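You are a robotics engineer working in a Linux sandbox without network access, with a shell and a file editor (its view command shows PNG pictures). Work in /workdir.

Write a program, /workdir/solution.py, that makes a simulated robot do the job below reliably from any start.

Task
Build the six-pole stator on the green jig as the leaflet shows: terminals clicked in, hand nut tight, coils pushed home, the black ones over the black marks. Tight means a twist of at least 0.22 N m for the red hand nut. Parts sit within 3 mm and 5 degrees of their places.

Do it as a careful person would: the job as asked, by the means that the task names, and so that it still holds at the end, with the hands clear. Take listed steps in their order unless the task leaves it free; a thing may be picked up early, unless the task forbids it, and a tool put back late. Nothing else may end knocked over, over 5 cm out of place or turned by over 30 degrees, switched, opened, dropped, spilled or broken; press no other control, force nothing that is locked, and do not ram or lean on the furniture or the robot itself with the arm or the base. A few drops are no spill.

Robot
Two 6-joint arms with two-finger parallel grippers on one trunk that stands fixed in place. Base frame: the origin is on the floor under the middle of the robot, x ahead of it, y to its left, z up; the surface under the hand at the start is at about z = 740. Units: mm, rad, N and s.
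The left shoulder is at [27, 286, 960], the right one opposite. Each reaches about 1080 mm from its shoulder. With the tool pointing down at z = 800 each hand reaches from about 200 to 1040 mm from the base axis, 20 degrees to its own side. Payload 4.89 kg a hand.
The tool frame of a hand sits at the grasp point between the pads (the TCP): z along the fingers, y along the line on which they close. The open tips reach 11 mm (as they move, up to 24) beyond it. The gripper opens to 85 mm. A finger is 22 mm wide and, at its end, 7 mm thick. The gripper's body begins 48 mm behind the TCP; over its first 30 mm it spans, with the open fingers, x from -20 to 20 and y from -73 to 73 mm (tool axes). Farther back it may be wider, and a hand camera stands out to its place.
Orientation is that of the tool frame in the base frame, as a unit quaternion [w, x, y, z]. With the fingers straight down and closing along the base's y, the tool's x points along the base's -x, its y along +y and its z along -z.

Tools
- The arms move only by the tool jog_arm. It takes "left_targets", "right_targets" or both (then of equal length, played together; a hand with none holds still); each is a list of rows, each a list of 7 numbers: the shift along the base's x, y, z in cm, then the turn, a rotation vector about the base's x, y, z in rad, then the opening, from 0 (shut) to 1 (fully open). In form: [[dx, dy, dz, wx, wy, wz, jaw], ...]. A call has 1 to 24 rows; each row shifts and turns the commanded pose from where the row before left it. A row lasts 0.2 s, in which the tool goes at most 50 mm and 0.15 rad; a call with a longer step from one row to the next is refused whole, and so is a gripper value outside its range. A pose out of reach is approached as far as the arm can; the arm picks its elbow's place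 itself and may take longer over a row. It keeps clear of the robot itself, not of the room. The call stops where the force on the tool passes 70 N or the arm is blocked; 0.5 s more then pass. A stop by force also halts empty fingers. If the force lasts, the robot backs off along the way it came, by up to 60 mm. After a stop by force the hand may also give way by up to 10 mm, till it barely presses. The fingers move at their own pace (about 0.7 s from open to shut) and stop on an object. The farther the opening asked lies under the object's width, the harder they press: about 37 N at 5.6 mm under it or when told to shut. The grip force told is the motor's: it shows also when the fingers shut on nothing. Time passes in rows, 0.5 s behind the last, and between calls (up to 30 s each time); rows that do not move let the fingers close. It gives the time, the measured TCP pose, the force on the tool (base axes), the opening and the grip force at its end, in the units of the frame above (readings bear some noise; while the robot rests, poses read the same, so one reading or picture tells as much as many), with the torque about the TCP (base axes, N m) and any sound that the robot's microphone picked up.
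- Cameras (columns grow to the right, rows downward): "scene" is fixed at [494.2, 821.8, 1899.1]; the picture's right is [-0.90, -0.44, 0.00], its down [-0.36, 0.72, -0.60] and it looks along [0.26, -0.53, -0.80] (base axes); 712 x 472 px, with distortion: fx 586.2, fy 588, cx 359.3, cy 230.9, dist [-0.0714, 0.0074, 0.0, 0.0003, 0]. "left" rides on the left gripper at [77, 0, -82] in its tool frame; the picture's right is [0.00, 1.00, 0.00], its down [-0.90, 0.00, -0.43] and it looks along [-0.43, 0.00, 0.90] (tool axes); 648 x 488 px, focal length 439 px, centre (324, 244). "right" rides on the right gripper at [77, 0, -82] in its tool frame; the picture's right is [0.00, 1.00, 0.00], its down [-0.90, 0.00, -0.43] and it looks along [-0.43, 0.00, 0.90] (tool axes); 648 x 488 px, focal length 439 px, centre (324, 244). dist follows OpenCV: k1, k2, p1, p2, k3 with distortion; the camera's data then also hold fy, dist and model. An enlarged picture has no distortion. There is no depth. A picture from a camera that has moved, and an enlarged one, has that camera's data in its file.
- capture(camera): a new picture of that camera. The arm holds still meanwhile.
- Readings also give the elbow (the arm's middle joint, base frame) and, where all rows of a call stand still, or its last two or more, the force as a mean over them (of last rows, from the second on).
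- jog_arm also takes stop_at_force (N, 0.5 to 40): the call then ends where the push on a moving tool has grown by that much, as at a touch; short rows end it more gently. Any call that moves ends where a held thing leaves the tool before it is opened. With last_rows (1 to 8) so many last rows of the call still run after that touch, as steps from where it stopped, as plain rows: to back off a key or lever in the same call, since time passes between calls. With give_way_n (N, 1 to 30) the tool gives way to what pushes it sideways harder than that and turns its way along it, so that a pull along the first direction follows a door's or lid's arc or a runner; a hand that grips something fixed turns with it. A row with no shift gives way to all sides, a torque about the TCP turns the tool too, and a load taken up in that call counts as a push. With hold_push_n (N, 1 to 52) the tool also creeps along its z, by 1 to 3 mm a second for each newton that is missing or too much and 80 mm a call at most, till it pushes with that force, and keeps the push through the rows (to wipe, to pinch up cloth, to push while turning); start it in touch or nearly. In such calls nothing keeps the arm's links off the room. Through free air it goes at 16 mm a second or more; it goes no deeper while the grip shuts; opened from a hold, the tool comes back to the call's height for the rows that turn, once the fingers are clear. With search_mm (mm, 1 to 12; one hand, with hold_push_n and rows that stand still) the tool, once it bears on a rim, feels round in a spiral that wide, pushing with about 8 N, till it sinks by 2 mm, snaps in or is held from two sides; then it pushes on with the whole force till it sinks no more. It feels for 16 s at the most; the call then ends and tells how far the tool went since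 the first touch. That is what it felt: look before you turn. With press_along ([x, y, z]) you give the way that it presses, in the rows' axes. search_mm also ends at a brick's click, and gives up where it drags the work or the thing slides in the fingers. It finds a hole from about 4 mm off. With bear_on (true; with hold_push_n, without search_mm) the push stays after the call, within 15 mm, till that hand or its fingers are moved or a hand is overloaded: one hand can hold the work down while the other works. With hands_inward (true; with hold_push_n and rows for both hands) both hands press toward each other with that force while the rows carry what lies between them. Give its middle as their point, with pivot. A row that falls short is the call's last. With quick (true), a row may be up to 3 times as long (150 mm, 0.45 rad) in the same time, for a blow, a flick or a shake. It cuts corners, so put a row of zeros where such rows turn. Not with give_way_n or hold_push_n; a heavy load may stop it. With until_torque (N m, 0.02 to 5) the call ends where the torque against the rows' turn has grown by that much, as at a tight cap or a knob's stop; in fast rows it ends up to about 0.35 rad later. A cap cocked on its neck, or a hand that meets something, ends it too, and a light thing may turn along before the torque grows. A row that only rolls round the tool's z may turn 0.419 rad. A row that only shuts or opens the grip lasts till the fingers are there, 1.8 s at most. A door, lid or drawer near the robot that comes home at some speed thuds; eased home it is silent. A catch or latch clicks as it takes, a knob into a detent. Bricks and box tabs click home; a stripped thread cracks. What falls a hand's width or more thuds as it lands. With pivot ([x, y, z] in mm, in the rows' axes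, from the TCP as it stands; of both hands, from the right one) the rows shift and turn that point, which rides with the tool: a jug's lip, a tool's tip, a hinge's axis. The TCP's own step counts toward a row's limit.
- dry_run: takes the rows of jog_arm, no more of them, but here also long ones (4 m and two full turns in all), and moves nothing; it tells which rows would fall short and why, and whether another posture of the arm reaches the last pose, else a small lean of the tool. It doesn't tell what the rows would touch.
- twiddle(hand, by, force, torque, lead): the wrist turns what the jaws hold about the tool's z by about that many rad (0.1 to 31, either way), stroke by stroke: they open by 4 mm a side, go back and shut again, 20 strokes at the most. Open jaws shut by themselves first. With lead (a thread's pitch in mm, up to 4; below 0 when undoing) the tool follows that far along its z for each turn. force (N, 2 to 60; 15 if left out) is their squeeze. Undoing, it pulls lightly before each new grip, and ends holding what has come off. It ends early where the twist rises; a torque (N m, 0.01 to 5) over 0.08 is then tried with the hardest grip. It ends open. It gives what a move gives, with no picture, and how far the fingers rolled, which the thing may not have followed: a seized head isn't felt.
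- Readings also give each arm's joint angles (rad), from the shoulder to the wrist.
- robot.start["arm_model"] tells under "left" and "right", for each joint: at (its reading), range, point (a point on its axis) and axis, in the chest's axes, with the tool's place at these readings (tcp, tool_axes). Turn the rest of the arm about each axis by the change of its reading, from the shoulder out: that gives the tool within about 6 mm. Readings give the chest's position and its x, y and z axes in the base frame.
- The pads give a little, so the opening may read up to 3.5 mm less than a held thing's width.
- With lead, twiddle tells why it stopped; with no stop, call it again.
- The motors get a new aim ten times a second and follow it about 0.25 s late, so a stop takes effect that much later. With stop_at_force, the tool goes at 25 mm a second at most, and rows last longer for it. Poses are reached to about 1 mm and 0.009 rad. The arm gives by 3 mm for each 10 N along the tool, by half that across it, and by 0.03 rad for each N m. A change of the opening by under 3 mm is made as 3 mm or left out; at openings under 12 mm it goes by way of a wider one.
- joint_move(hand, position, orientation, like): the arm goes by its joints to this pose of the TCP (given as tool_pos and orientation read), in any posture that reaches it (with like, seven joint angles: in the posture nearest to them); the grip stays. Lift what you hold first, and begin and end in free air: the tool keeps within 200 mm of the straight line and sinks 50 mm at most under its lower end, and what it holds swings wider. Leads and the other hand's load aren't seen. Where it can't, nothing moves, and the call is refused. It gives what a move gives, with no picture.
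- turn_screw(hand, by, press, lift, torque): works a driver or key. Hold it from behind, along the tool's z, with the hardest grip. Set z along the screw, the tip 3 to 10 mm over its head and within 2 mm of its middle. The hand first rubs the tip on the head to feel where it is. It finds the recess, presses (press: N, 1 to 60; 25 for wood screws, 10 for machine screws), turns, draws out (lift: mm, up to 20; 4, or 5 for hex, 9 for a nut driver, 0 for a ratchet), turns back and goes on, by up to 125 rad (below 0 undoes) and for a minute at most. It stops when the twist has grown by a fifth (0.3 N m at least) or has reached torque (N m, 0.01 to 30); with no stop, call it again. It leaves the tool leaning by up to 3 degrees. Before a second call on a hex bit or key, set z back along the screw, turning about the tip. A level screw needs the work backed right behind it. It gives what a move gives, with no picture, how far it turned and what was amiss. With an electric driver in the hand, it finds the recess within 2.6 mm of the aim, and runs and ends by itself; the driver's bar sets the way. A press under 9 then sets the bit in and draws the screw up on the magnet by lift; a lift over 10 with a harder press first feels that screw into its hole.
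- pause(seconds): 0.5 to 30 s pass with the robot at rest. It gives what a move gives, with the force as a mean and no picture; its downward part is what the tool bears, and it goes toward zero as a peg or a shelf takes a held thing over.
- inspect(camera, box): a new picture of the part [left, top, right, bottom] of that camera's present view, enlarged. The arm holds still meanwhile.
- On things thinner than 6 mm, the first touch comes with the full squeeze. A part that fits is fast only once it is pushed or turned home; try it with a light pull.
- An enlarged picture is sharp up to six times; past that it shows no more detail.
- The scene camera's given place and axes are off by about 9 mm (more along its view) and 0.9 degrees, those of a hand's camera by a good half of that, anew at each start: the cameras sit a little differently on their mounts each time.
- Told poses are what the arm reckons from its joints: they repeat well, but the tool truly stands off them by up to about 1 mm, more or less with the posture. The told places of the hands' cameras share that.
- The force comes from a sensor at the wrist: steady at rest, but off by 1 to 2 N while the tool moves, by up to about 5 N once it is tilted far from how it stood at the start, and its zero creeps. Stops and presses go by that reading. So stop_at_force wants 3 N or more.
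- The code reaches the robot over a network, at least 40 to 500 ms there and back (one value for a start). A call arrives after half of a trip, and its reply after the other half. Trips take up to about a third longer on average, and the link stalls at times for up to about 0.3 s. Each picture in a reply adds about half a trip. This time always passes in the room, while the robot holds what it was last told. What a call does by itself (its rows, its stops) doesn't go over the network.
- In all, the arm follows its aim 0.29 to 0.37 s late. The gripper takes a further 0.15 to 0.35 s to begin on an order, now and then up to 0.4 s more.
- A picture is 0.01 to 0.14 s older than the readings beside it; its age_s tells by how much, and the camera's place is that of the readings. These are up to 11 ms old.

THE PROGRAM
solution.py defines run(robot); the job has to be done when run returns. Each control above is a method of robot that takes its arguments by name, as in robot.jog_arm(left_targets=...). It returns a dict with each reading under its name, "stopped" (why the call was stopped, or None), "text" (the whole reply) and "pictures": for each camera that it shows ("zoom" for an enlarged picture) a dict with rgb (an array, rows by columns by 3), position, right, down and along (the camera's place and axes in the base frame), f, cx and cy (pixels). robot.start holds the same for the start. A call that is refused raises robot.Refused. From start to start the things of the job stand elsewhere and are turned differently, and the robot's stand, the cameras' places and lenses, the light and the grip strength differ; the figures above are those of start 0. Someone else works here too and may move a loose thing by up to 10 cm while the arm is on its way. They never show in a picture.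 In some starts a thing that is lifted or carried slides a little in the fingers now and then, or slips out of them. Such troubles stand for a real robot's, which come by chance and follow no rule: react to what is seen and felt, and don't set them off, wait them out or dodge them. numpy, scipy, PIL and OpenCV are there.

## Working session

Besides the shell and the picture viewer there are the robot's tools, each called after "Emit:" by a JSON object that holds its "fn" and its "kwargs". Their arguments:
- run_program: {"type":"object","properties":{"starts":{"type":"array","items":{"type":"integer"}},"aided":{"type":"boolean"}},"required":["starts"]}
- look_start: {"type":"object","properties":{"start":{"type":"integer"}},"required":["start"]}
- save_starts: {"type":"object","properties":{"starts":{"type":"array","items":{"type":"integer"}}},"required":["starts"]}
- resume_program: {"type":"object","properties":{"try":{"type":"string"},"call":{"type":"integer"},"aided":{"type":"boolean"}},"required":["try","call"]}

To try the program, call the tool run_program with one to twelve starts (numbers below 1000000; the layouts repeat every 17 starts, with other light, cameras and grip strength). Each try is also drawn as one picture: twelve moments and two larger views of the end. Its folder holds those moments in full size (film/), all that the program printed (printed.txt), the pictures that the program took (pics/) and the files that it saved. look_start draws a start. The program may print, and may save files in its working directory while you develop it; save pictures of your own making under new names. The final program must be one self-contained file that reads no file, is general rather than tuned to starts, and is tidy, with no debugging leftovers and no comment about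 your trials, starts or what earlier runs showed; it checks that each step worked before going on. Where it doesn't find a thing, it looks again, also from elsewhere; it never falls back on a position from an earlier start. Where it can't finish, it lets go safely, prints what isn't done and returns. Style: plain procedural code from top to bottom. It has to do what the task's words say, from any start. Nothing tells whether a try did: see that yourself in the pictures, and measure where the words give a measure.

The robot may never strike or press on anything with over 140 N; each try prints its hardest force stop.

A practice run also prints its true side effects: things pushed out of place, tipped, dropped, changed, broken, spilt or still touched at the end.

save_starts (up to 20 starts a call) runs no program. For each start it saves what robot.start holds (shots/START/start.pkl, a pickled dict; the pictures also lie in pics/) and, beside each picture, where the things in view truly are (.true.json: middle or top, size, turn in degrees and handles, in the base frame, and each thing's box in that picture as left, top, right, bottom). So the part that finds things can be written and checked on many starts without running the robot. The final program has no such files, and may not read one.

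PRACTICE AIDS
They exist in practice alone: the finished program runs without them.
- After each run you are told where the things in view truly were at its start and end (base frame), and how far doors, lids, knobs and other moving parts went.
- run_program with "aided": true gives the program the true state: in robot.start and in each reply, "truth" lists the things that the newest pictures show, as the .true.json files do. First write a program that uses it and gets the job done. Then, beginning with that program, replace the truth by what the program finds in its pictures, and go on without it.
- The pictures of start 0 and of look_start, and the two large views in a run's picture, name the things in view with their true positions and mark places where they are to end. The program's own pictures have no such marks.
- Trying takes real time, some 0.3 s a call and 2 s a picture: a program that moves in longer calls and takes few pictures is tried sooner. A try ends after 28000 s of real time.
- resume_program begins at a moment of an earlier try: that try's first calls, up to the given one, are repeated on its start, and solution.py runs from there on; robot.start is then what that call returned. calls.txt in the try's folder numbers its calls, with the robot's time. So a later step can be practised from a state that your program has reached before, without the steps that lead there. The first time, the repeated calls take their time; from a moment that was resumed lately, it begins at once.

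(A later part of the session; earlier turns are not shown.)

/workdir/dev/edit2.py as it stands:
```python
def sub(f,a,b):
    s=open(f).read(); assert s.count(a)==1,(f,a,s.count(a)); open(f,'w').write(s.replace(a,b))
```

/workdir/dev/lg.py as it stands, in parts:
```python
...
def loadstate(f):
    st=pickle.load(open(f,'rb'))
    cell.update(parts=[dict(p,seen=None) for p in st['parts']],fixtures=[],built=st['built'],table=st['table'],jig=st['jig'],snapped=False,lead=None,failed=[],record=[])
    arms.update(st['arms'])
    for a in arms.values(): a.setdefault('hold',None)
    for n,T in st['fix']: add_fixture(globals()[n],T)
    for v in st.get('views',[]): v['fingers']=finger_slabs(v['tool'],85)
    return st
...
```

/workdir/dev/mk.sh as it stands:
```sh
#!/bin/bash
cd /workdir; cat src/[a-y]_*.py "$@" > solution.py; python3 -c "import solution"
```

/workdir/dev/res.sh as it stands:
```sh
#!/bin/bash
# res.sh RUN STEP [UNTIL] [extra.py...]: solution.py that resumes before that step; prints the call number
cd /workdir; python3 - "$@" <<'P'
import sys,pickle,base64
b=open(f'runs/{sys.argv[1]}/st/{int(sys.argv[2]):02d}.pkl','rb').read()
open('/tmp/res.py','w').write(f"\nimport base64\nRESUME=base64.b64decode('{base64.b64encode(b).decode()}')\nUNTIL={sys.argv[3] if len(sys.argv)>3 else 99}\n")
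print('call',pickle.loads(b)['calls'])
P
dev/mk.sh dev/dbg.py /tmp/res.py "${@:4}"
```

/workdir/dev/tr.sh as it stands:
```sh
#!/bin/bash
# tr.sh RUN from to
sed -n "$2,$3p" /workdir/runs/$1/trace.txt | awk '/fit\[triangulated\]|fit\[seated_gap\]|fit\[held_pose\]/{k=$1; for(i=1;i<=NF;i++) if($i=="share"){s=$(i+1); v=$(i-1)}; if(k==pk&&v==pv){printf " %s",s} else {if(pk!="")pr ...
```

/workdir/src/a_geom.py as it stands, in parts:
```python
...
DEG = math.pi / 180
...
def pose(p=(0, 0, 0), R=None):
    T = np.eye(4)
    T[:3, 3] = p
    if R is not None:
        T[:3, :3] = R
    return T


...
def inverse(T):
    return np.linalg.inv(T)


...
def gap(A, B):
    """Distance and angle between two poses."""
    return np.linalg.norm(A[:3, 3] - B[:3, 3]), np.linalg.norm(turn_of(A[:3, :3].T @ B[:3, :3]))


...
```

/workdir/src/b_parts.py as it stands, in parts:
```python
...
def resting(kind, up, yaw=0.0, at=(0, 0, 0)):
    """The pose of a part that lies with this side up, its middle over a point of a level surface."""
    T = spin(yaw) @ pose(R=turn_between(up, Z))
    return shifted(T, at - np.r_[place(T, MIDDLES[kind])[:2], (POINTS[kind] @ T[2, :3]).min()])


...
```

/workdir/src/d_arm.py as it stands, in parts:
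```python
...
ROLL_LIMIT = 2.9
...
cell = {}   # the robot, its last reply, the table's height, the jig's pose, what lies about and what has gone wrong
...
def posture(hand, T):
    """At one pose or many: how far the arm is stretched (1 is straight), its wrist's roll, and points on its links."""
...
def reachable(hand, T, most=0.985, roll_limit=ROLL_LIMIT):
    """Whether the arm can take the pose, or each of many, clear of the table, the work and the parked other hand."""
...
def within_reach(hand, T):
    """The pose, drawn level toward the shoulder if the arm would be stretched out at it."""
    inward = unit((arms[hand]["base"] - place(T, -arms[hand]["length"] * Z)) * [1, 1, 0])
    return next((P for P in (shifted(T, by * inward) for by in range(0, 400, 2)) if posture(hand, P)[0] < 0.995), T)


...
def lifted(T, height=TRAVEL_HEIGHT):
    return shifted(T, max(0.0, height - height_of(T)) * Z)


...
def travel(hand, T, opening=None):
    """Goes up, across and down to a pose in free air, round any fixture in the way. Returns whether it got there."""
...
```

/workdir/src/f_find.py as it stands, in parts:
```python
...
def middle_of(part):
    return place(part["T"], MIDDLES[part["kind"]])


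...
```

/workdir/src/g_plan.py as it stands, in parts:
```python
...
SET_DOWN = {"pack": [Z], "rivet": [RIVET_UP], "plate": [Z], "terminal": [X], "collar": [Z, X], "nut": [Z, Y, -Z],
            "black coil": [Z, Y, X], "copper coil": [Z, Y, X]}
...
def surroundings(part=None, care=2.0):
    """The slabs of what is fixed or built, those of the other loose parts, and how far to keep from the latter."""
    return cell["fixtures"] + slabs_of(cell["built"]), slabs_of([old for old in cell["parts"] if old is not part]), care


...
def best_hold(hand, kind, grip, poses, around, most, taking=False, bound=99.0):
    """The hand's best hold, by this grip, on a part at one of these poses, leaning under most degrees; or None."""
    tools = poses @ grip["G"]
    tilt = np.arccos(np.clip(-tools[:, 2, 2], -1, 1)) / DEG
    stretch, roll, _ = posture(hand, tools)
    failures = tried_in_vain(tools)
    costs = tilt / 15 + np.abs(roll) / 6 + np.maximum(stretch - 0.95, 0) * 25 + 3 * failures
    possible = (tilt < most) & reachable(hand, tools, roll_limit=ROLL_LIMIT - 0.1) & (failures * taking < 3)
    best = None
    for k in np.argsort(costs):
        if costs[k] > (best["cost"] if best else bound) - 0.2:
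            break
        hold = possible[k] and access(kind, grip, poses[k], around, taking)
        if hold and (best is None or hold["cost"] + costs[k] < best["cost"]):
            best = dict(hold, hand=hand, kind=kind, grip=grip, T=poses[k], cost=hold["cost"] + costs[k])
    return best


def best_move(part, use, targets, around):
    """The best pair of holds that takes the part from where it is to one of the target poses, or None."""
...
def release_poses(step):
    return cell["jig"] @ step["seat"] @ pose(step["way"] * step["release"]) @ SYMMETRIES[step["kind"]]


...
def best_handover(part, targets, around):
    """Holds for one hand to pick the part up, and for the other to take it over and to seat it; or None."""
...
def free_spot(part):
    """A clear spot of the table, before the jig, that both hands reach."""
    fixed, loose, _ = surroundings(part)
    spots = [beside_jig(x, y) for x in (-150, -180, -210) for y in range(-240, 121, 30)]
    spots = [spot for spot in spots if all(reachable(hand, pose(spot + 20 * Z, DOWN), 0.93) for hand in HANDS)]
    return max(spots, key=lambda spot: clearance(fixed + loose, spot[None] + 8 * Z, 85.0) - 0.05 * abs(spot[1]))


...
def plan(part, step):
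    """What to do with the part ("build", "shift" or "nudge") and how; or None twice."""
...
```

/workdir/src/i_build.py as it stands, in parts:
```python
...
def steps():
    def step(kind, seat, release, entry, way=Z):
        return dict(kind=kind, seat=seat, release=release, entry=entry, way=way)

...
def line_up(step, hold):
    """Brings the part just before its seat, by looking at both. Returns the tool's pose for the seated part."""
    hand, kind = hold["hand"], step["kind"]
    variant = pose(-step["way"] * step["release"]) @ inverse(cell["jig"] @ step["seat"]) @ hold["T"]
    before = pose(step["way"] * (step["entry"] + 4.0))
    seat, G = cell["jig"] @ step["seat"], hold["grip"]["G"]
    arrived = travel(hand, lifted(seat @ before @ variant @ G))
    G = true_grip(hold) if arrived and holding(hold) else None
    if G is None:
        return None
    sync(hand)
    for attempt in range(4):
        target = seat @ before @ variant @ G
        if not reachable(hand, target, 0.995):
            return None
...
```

```bash
cd /workdir && dev/tr.sh 037_start36 780 830 220 | grep -v "fit\["; echo; dev/tr.sh 037_start36 868 900 220| grep -v "fit\["; grep "known <nut" runs/037_start36/trace.txt
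```

```text
  < best_move (<left w32.0 o45.0 c3.2 tilt47 tool[700. -56. 772.] G[15.9  0.  25.9]>, <left w32.0 o45.0 c3.0 tilt45 tool[525. -18. 768.] G[15.9  0.  25.9]>) cpu2
 < best_shift (<left w32.0 o45.0 c3.2 tilt47 tool[700. -56. 772.] G[15.9  0.  25.9]>, <left w32.0 o45.0 c3.0 tilt45 tool[525. -18. 768.] G[15.9  0.  25.9]>) cpu2
 ! plan <collar [715.6 -51.8 756.9] up[ 1.  0. -0.] s1.00 rise0.68> rel [  -5. -102.  -24.] shift pl/0488.pkl
 > pick_up <collar [715.6 -51.8 756.9] up[ 1.  0. -0.] s1.00 rise0.68> <left w32.0 o45.0 c3.2 tilt47 tool[700. -56. 772.] G[15.9  0.  25.9]> t=1117.4 call=488
 < pick_up False cpu0
 > search collar [715.58 -51.75 756.89] t=1127.1 call=490
  > stray_on_work collar t=1127.1 call=490
   strays 181 [array([-12., -95., -15.]), array([-37., -98., -25.]), array([-42., -93., -11.])]
   > examine <collar [708.3 -44.4 766.2] up[ 0.13 -0.89  0.43] s0.00 rise0.00> t=1140.7 call=496
   < examine <collar [715.5 -51.3 756.9] up[ 1. -0. -0.] s1.00 rise1.35> cpu3
  < stray_on_work <collar [715.5 -51.3 756.9] up[ 1. -0. -0.] s1.00 rise1.35> cpu15
 < search <collar [715.5 -51.3 756.9] up[ 1. -0. -0.] s1.00 rise1.35> cpu15
  < best_move (<left w32.0 o38.0 c3.7 tilt30 tool[704. -52. 776.] G[19.5  0.  21.3]>, <left w32.0 o45.0 c4.1 tilt60 tool[516. -29. 763.] G[19.5  0.  21.3]>) cpu2
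 < best_shift (<left w32.0 o38.0 c3.7 tilt30 tool[704. -52. 776.] G[19.5  0.  21.3]>, <left w32.0 o45.0 c4.1 tilt60 tool[516. -29. 763.] G[19.5  0.  21.3]>) cpu2
 ! plan <collar [715.5 -51.3 756.9] up[ 1. -0. -0.] s1.00 rise1.35> rel [  -5. -101.  -24.] shift pl/0501.pkl
 > pick_up <collar [715.5 -51.3 756.9] up[ 1. -0. -0.] s1.00 rise1.35> <left w32.0 o38.0 c3.7 tilt30 tool[704. -52. 776.] G[19.5  0.  21.3]> t=1161.1 call=501
  #504 left {'sf': 5.0} pos[702.1, -52.6, 776.4] F[2.7, -0.6, -0.4] open 38.1 g0.2  
  #505 left {} pos[702.1, -52.7, 776.6] F[2.5, -0.8, -0.3] open 32.1 g20.8  
  #506 left {'sf': 15.0} pos[702.0, -52.6, 806.2] F[2.5, -0.6, -2.6] open 32.1 g21.0  
 < pick_up True cpu0
 > set_down <left w32.0 o45.0 c4.1 tilt60 tool[516. -29. 763.] G[19.5  0.  21.3]> t=1178.3 call=506
   held v188 collar 0.95 slid [-0.9 -0.   1.6] [ 0.  -0.1  0.2]
  < true_grip [20.39  0.03 22.83] r[   0.2 -119.9   -0.1] cpu0
  #509 left {'sf': 4.0} pos[515.5, -30.4, 762.7] F[-4.2, -1.4, 2.1] open 32.1 g21.2  
  #510 left {} pos[515.5, -30.4, 762.7] F[-4.6, -1.3, 2.3] open 44.8 g0.0  
 < set_down None cpu0
 > examine <collar [510.7  -9.8 751.7] up[0. 0. 1.] s1.01 rise0.00> t=1190.9 call=511
 < examine <collar [511.1 -10.2 750.9] up[0. 0. 1.] s1.00 rise-0.29> cpu2
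 < best_move (<left w32.0 o45.0 c0.0 tilt0 tool[511. -10. 774.] G[ 0.   0.  33.5]>, <left w32.0 o45.0 c0.5 tilt0 tool[721.  50. 840.] G[ 0.   0.  33.5]>) cpu0
 > pick_up <collar [511.1 -10.2 750.9] up[0. 0. 1.] s1.00 rise-0.29> <left w32.0 o45.0 c0.0 tilt0 tool[511. -10. 774.] G[ 0.   0.  33.5]> t=1198.9 call=516
  #519 left {'sf': 5.0} pos[510.3, -10.7, 773.0] F[0.4, -0.1, 1.0] open 44.8 g0.1  
  #520 left {} pos[510.3, -10.7, 773.0] F[-0.1, 0.2, 1.3] open 31.6 g21.3  
  #521 left {'sf': 15.0} pos[510.1, -10.9, 803.2] F[1.0, -0.5, 0.4] open 31.6 g21.7  

  < best_move (<left w37.0 o50.0 c0.1 tilt1 tool[684. -51. 779.] G[ 0.  14.9 28.9]>, <left w37.0 o50.0 c3.0 tilt45 tool[498.  -2. 771.] G[ 0.  14.9 28.9]>) cpu2
 < best_shift (<left w37.0 o50.0 c0.1 tilt1 tool[684. -51. 779.] G[ 0.  14.9 28.9]>, <left w37.0 o50.0 c3.0 tilt45 tool[498.  -2. 771.] G[ 0.  14.9 28.9]>) cpu2
 ! plan <nut [681.5 -51.  755.9] up[-0.62  0.36  0.7 ] s1.00 rise-1.79> rel [ -39. -101.  -25.] shift pl/0546.pkl
 > pick_up <nut [681.5 -51.  755.9] up[-0.62  0.36  0.7 ] s1.00 rise-1.79> <left w37.0 o50.0 c0.1 tilt1 tool[684. -51. 779.] G[ 0.  14.9 28.9]> t=1261.0 call=546
  #549 left {'sf': 5.0} pos[682.9, -50.5, 777.4] F[0.5, 0.2, 1.0] open 50.5 g0.1  
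  #550 left {} pos[682.9, -50.6, 777.6] F[0.7, -0.3, 1.6] open 36.7 g20.8  
  #551 left {'sf': 15.0} pos[683.1, -50.9, 807.6] F[0.7, 0.5, 0.4] open 36.7 g20.5  
 < pick_up True cpu0
 > set_down <left w37.0 o50.0 c3.0 tilt45 tool[498.  -2. 771.] G[ 0.  14.9 28.9]> t=1278.7 call=551
   held v203 nut 0.90 slid [-0.2 -0.1 -0.4] [-0.  -0.1  0. ]
  < true_grip [ 0.05 14.72 28.44] r[100.9 100.9 -41.7] cpu0
  #554 left {'sf': 4.0} pos[496.4, -2.0, 768.8] F[3.2, -1.1, -0.6] open 36.7 g20.6  
  #555 left {} pos[496.4, -2.0, 769.0] F[3.2, -1.1, -0.4] open 50.0 g0.0  
 < set_down None cpu0
 > examine <nut [510.7  -9.8 752.2] up[0. 0. 1.] s1.01 rise0.00> t=1289.3 call=556
 < examine <nut [510.7  -9.4 751.4] up[-0.  0.  1.] s1.00 rise0.19> cpu2
 < best_move (<left w35.4 o48.4 c0.1 tilt0 tool[511.  -9. 774.] G[ 0.   0.  33.2]>, <left w35.4 o48.4 c0.0 tilt0 tool[721.  50. 866.] G[ 0.   0.  33.2]>) cpu0
 > pick_up <nut [510.7  -9.4 751.4] up[-0.  0.  1.] s1.00 rise0.19> <left w35.4 o48.4 c0.1 tilt0 tool[511.  -9. 774.] G[ 0.   0.  33.2]> t=1296.9 call=561
  #564 left {'sf': 5.0} pos[510.2, -9.9, 773.2] F[0.6, -0.1, 1.0] open 48.1 g0.0  
known <nut [668.8 -51.4 751.4] up[ 0. -0.  1.] s0.68 rise0.00>
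```

```bash
cd /workdir && grep -l "< line_up None" runs/03[2-7]*/trace.txt | while read f; do echo $f $(grep -B1 "< line_up None" $f | grep -c "> line_up"); done | grep -v " 0$"; cat > /tmp/t.py <<'E'
exec(open('/workdir/dev/lg.py').read())
np.set_printoptions(precision=3,suppress=True,linewidth=200)
for f,at in (('037_start29/st/13.pkl',(926,-174)),('037_start29/st/15.pkl',(825,-167)),('036_start63/st/14.pkl',(905,-315))):
    st=loadstate('runs/'+f); step=steps()[len(cell['built'])]
    part=min(cell['parts'],key=lambda p:math.dist(middle_of(p)[:2],at)); use,how=plan(part,step); e=how[-1]
    variant = pose(-step["way"] * step["release"]) @ inverse(cell["jig"] @ step["seat"]) @ e["T"]
    B=cell["jig"] @ step["seat"] @ pose(step["way"] * (step["entry"] + 4.0)) @ variant @ e['grip']['G']; T=lifted(B)
    print(f,use,e['hand'],[posture(e['hand'],P)[0].round(3) for P in (e['T']@e['grip']['G'],B,T)],gap(T,within_reach(e['hand'],T)))
E
python3 /tmp/t.py
```

```text
runs/034_start46/trace.txt 1
runs/035_start63/trace.txt 2
runs/036_start63/trace.txt 1
runs/037_start29/trace.txt 2
037_start29/st/13.pkl build right [np.float64(0.981), np.float64(0.998), np.float64(1.016)] (np.float64(17.999999999999996), np.float64(0.0))
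037_start29/st/15.pkl build left [np.float64(0.975), np.float64(0.994), np.float64(1.015)] (np.float64(18.000000000000046), np.float64(0.0))
036_start63/st/14.pkl build right [np.float64(0.971), np.float64(0.983), np.float64(1.002)] (np.float64(6.0000000000000115), np.float64(0.0))
```

```bash
cd /workdir && python3 - <<'E'
exec(open('/workdir/dev/edit2.py').read())
sub('src/g_plan.py','''    possible = (tilt < most) & reachable(hand, tools, roll_limit=ROLL_LIMIT - 0.1) & (failures * taking < 3)
''','''    possible = reachable(hand, tools, 0.985 if taking else 0.965, ROLL_LIMIT - 0.1)
    possible &= (tilt < most) & (failures * taking < 3)
''')
sub('src/i_build.py','arrived = travel(hand, lifted(seat @ before @ variant @ G))','arrived = travel(hand, within_reach(hand, lifted(seat @ before @ variant @ G)))')
E
python3 /tmp/t.py 2>&1 | tail -5; cat > /tmp/t2.py <<'E'
exec(open('/workdir/dev/lg.py').read())
import collections
# every step must be plannable from the free spot, for every jig place
seen=set()
for f in sorted(glob.glob('/workdir/runs/03[2-7]*/st/00.pkl')):
    st=loadstate(f); key=tuple((cell['jig'][:2,3]/10).round())
    if key in seen: continue
    seen.add(key); cell['parts']=[]; out=[]
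    for step in steps():
        kind=step['kind']; spot=free_spot(None); n=0
        for a in (0,50,100):
            part=dict(kind=kind,T=resting(kind,SET_DOWN[kind][0],a*DEG*(3 if kind in('pack','plate') else 1),spot),rise=0,share=1)
            ar=surroundings(part); tg=release_poses(step)
            h=best_move(part,'build',tg,ar) or best_handover(part,tg,ar); n+=bool(h)
            if h:
                e=h[-1]; variant = pose(-step["way"] * step["release"]) @ inverse(cell["jig"] @ step["seat"]) @ e["T"]
                B=cell["jig"] @ step["seat"] @ pose(step["way"] * (step["entry"] + 4.0)) @ variant @ e['grip']['G']
                if not reachable(e['hand'],B,0.992): out.append(f"!{kind}{posture(e['hand'],B)[0]:.3f}")
        out.append(str(n)); cell['built'].append(dict(kind=kind,T=cell['jig']@step['seat'],step=step))
    print(key,' '.join(out),flush=True)
E
python3 /tmp/t2.py
```

```text
037_start29/st/13.pkl shift right [np.float64(0.773), np.float64(0.793), np.float64(0.82)] (np.float64(0.0), np.float64(0.0))
037_start29/st/15.pkl shift right [np.float64(0.773), np.float64(0.8), np.float64(0.827)] (np.float64(0.0), np.float64(0.0))
036_start63/st/14.pkl shift right [np.float64(0.774), np.float64(0.781), np.float64(0.809)] (np.float64(0.0), np.float64(0.0))
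(np.float64(62.0), np.float64(15.0)) 3 3 3 3 3 3 3 3 3 3 3 3 3 3 3 3 3 3
(np.float64(82.0), np.float64(15.0)) 3 3 3 3 3 3 3 3 3 3 3 3 3 3 3 3 3 3
(np.float64(72.0), np.float64(20.0)) 3 3 3 3 3 3 3 3 3 3 3 3 3 3 3 3 3 3
(np.float64(77.0), np.float64(10.0)) 3 3 3 3 3 3 3 3 3 3 3 3 3 3 3 3 3 3
(np.float64(67.0), np.float64(5.0)) 3 3 3 3 3 3 3 3 3 3 3 3 3 3 3 3 3 3
(np.float64(77.0), np.float64(15.0)) 3 3 3 3 3 3 3 3 3 3 3 3 3 3 3 3 3 3
(np.float64(72.0), np.float64(5.0)) 3 3 3 3 3 3 3 3 3 3 3 3 3 3 3 3 3 3
(np.float64(82.0), np.float64(10.0)) 3 3 3 3 3 3 3 3 3 3 3 3 3 3 3 3 3 3
(np.float64(67.0), np.float64(-0.0)) 3 3 3 3 3 3 3 3 3 3 3 3 3 3 3 3 3 3
(np.float64(72.0), np.float64(15.0)) 3 3 3 3 3 3 3 3 3 3 3 3 3 3 3 3 3 3
(np.float64(77.0), np.float64(0.0)) 3 3 3 3 3 3 3 3 3 3 3 3 3 3 3 3 3 3
(np.float64(82.0), np.float64(20.0)) 3 3 3 3 3 3 3 3 3 3 3 3 3 3 3 3 3 3
```

```bash
cd /workdir && sed -i 's/0.985 if taking else 0.965/0.985 if taking else 0.972/' src/g_plan.py && cat > dev/unscrew.py <<'E'

# dev only: the first tightening is judged to have failed
_tw=twist; _once=[]
def twist(hand,sense):
    r=_tw(hand,sense)
    if sense>0 and not _once:
        _once.append(1); return ''
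    return r
E
dev/res.sh 036_start62 11 12 dev/unscrew.py
```

```text
call 391
```

Emit:
{"fn": "resume_program", "kwargs": {"try": "036_start62", "call": 391, "aided": true}}

```text
start 62: the program ran to its end; ended at 1751 s after 85 calls; force stops 0; side effects: none; picture: runs/038_start62/film.png
truly, at the start (base frame, mm): lamination pack middle [690.0, 385.0, 756.0], turned -78.0 degrees; lamination pack middle [720.0, 530.0, 756.0], turned -110.0 degrees; lamination pack middle [840.0, 445.0, 756.0], turned -82.0 degrees; copper rivet middle [604.0, 390.0, 752.0], turned -93.0 degrees; copper rivet middle [915.0, 122.0, 752.0], turned -93.0 degrees; copper rivet middle [917.0, 81.0, 752.0], turned 152.0 degrees; copper coil middle [757.0, 71.0, 754.0], turned -173.0 degrees; copper coil middle [886.0, -86.0, 754.0], turned -47.0 degrees; black coil middle [654.0, 20.0, 754.0], turned -101.0 degrees; copper coil middle [589.0, 200.0, 754.0], turned -120.0 degrees; copper coil middle [803.0, 350.0, 754.0], turned -47.0 degrees; black coil middle [639.0, -104.0, 754.0], turned 90.0 degrees; terminal plate middle [755.0, -160.0, 757.0], turned -75.0 degrees; clamp collar middle [767.0, -82.0, 750.0], turned 91.0 degrees; brass terminal middle [721.0, -36.0, 744.0], turned 30.0 degrees; brass terminal middle [818.0, -94.0, 744.0], turned -173.0 degrees
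truly, at the end (base frame, mm): lamination pack middle [720.0, 200.0, 791.0], turned -90.0 degrees; lamination pack middle [720.0, 200.0, 787.0], turned -90.0 degrees; lamination pack middle [720.0, 200.0, 782.0], turned -90.0 degrees; copper rivet middle [709.0, 218.0, 786.0], turned -129.0 degrees; copper rivet middle [709.0, 181.0, 786.0], turned -24.0 degrees; copper coil middle [757.0, 71.0, 754.0], turned -173.0 degrees; copper coil middle [886.0, -86.0, 754.0], turned -47.0 degrees; black coil middle [654.0, 20.0, 754.0], turned -101.0 degrees; copper coil middle [589.0, 200.0, 754.0], turned -120.0 degrees; copper coil middle [803.0, 350.0, 754.0], turned -47.0 degrees; black coil middle [639.0, -104.0, 754.0], turned 90.0 degrees; terminal plate middle [719.0, 200.0, 797.0], turned -90.0 degrees; clamp collar middle [720.0, 200.0, 810.0], turned 111.0 degrees; brass terminal middle [730.0, 218.0, 804.0], turned -160.0 degrees; brass terminal middle [698.0, 200.0, 804.0], turned 174.0 degrees; red hand nut middle [720.0, 200.0, 830.0], turned -25.0 degrees
The stator is built.
```

```bash
cd /workdir && dev/tr.sh 038_start62 1 200 260 | grep -v "fit\[" | tail -62; grep -h "twiddle" runs/03[2-7]*/trace.txt | sed 's/.*stop=//' | sed 's/[0-9.]\+/N/g' | sort | uniq -c
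```

```text
 < examine <nut [540.9 -10.9 751.2] up[-0. -0.  1.] s1.00 rise0.32> cpu2
 < best_move (<left w35.4 o48.4 c0.0 tilt0 tool[541. -11. 774.] G[ 0.   0.  33.2]>, <left w35.4 o48.4 c0.1 tilt0 tool[721. 199. 866.] G[ 0.   0.  33.2]>) cpu0
 > pick_up <nut [540.9 -10.9 751.2] up[-0. -0.  1.] s1.00 rise0.32> <left w35.4 o48.4 c0.0 tilt0 tool[541. -11. 774.] G[ 0.   0.  33.2]> t=1123.3 call=428
  #431 left {'sf': 5.0} pos[540.2, -9.1, 772.9] F[0.2, 0.2, 0.4] open 48.5 g0.0  
  #432 left {} pos[540.2, -9.1, 773.0] F[0.2, 0.1, 0.4] open 32.0 g20.5  
  #433 left {'sf': 15.0} pos[540.3, -8.9, 802.8] F[-0.4, 0.5, -0.5] open 32.0 g20.3  
 < pick_up True cpu0
    held v12 nut 0.97 slid [-0.3  0.1 -0.6] [ 0.1 -0.2  0.1]
   < true_grip [-0.23  0.2  32.61] r[ -89.8 -155.9   -0.2] cpu0
   #436 left {'sf': 6.0} pos[720.1, 200.3, 870.6] F[-0.6, -0.3, -0.1] open 32.0 g20.7  
   held v13 nut 0.97 slid [-0. -0.  0.] [-0. -0. -0.]
  < line_up [720.65 199.06 853.22] r[ -46.5 -173.7   -0.1] cpu0
  #438 left {'sf': 4.0} pos[719.9, 200.3, 860.3] F[-0.8, 0.2, 1.3] open 32.0 g20.6 stop=stopped in row 10 (left hand): the force on the tool changed by as much as was asked
 < slide_in True cpu0
 > screw_on <step nut [ 0.  0. 40.]> <left w35.4 o48.4 c0.1 tilt0 tool[721. 199. 866.] G[ 0.   0.  33.2]> t=1150.1 call=438
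  > twist left 1 t=1150.1 call=438
   #439 twiddle left {'hand': 'left', 'by': 31, 'lead': 1.25, 'torque': 0.3} pos[719.8, 199.9, 857.1] F[0.0, 0.1, 0.1] open 48.5 g0.0  fingers rolled: 17.977 | strokes: 7
   #440 twiddle left {'hand': 'left', 'by': 31, 'lead': 1.25, 'torque': 0.3} pos[719.6, 199.9, 854.1] F[-0.2, 0.2, 0.3] open 48.5 g0.1  fingers rolled: 15.708 | strokes: 6
   #441 twiddle left {'hand': 'left', 'by': 31, 'lead': 1.25, 'torque': 0.3} pos[720.4, 199.5, 853.2] F[-0.3, 0.4, -0.3] open 48.5 g0.1 stop=the twist at the wrist rose to the torque asked for fingers rolled: 4.555 | strokes: 4 | stopped: the twist at the wris
  < twist the twist at the wrist rose to the torque asked for cpu0
  > twist left -1 t=1321.1 call=441
   #442 twiddle left {'hand': 'left', 'by': -31, 'lead': -1.25, 'torque': 1.0} pos[720.2, 200.2, 856.1] F[-0.1, -0.5, -0.3] open 48.5 g0.0  fingers rolled: -15.533 | strokes: 6
   #443 twiddle left {'hand': 'left', 'by': -31, 'lead': -1.25, 'torque': 1.0} pos[720.6, 200.2, 858.6] F[-0.7, 0.4, 0.6] open 48.5 g0.1  fingers rolled: -12.741 | strokes: 5
   #444 twiddle left {'hand': 'left', 'by': -31, 'lead': -1.25, 'torque': 1.0} pos[720.7, 200.1, 866.3] F[-0.8, -0.5, -0.8] open 32.0 g20.6 stop=it has come off its thread and is still held fingers rolled: -12.566 | strokes: 5 | stopped: it has come off its th
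  < twist it has come off its thread and is still held cpu0
  #445 left {} pos[720.7, 200.2, 866.2] F[-0.7, -0.3, -0.9] open 32.0 g20.7  
  #446 left {'sf': 15.0} pos[720.6, 200.3, 895.9] F[-0.1, 0.3, -0.8] open 32.0 g20.3  
 < screw_on False cpu0
 > set_down <left w35.4 o48.4 c0.0 tilt0 tool[541. -11. 775.] G[ 0.   0.  33.2]> t=1522.0 call=446
  #448 left {} pos[540.0, -8.7, 804.0] F[-0.6, 0.5, -0.1] open 32.0 g20.7  
   held v14 nut 0.96 slid [ 0.2 -0.1 -0.3] [-0.5 -1.  -0.1]
  < true_grip [ 0.19 -0.15 32.92] r[ -89.6 -154.9   -0.1] cpu0
  #450 left {'sf': 4.0} pos[541.0, -10.4, 773.4] F[-0.1, 0.2, 0.7] open 32.0 g20.3  
  #451 left {} pos[540.9, -10.4, 773.4] F[-0.2, 0.2, 0.8] open 48.5 g0.0  
 < set_down None cpu1
 > examine <nut [541.2 -11.  752. ] up[0. 0. 1.] s1.01 rise0.00> t=1538.0 call=452
 < examine <nut [541.4 -11.1 751.2] up[ 0. -0.  1.] s1.00 rise0.14> cpu2
 < best_move (<left w35.4 o48.4 c0.0 tilt0 tool[541. -11. 774.] G[ 0.   0.  33.2]>, <left w35.4 o48.4 c0.1 tilt0 tool[721. 199. 866.] G[ 0.   0.  33.2]>) cpu0
 > pick_up <nut [541.4 -11.1 751.2] up[ 0. -0.  1.] s1.00 rise0.14> <left w35.4 o48.4 c0.0 tilt0 tool[541. -11. 774.] G[ 0.   0.  33.2]> t=1545.7 call=457
  #460 left {'sf': 5.0} pos[540.6, -10.2, 773.5] F[-0.5, 0.7, 1.1] open 48.5 g0.1  
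  #461 left {} pos[540.6, -10.2, 773.6] F[-0.6, 0.8, 1.0] open 32.0 g20.0  
  #462 left {'sf': 15.0} pos[540.5, -10.1, 803.3] F[-0.6, -0.5, -0.6] open 32.0 g20.8  
 < pick_up True cpu0
    held v19 nut 0.97 slid [0.1 0.  0. ] [-0.2  0.3 -0. ]
   < true_grip [ 0.05 -0.08 33.24] r[ 89.9 155.7  -0.5] cpu0
   #465 left {'sf': 6.0} pos[720.5, 200.2, 871.6] F[-0.5, 0.1, 0.5] open 32.0 g20.6  
   held v20 nut 0.97 slid [ 0. -0. -0.] [-0.  0. -0.]
  < line_up [721.09 198.61 853.81] r[ 46.6 173.6  -0.5] cpu0
  #467 left {'sf': 4.0} pos[720.2, 200.0, 860.9] F[-1.1, 0.9, -0.5] open 32.0 g20.3  
 < slide_in True cpu0
 > screw_on <step nut [ 0.  0. 40.]> <left w35.4 o48.4 c0.1 tilt0 tool[721. 199. 866.] G[ 0.   0.  33.2]> t=1572.1 call=467
  > twist left 1 t=1572.1 call=467
   #468 twiddle left {'hand': 'left', 'by': 31, 'lead': 1.25, 'torque': 0.3} pos[719.9, 200.3, 858.6] F[0.0, 0.2, 0.0] open 48.5 g0.0  fingers rolled: 17.977 | strokes: 7
   #469 twiddle left {'hand': 'left', 'by': 31, 'lead': 1.25, 'torque': 0.3} pos[720.1, 200.1, 855.9] F[0.1, -0.5, -0.1] open 48.5 g0.1  fingers rolled: 15.708 | strokes: 6
   #470 twiddle left {'hand': 'left', 'by': 31, 'lead': 1.25, 'torque': 0.3} pos[720.0, 200.2, 854.9] F[-0.3, 0.4, 0.1] open 48.5 g0.1 stop=the twist at the wrist rose to the torque asked for fingers rolled: 4.451 | strokes: 4 | stopped: the twist at the wrist
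  < twist the twist at the wrist rose to the torque asked for cpu0
  < seated_gap (-0.33, 0.00) cpu1
 < screw_on True cpu1
 #472 left {} pos[720.0, 200.2, 854.9] F[0.0, 0.3, 0.2] open 48.5 g0.0  
  < seated_gap (-0.36, 0.00) cpu1
 < finish True cpu1
< do_step True cpu11
    106 None fingers rolled: N | strokes: N
     53 the twist at the wrist rose to the torque asked for fingers rolled: N | strokes: N | stopped: the twist at the wrist rose to the torque asked for
```

```bash
cd /workdir && grep -l "crack" runs/*/trace.txt | wc -l; dev/mk.sh dev/dbg.py; cp -r src dev/old/v8; rm -rf runs/0[0-2][0-9]_start*/pics runs/0[0-2][0-9]_start*/ov; df -h /workdir | tail -1
```

```text
0
/dev/vda        252G   11G   71G  14% /
```

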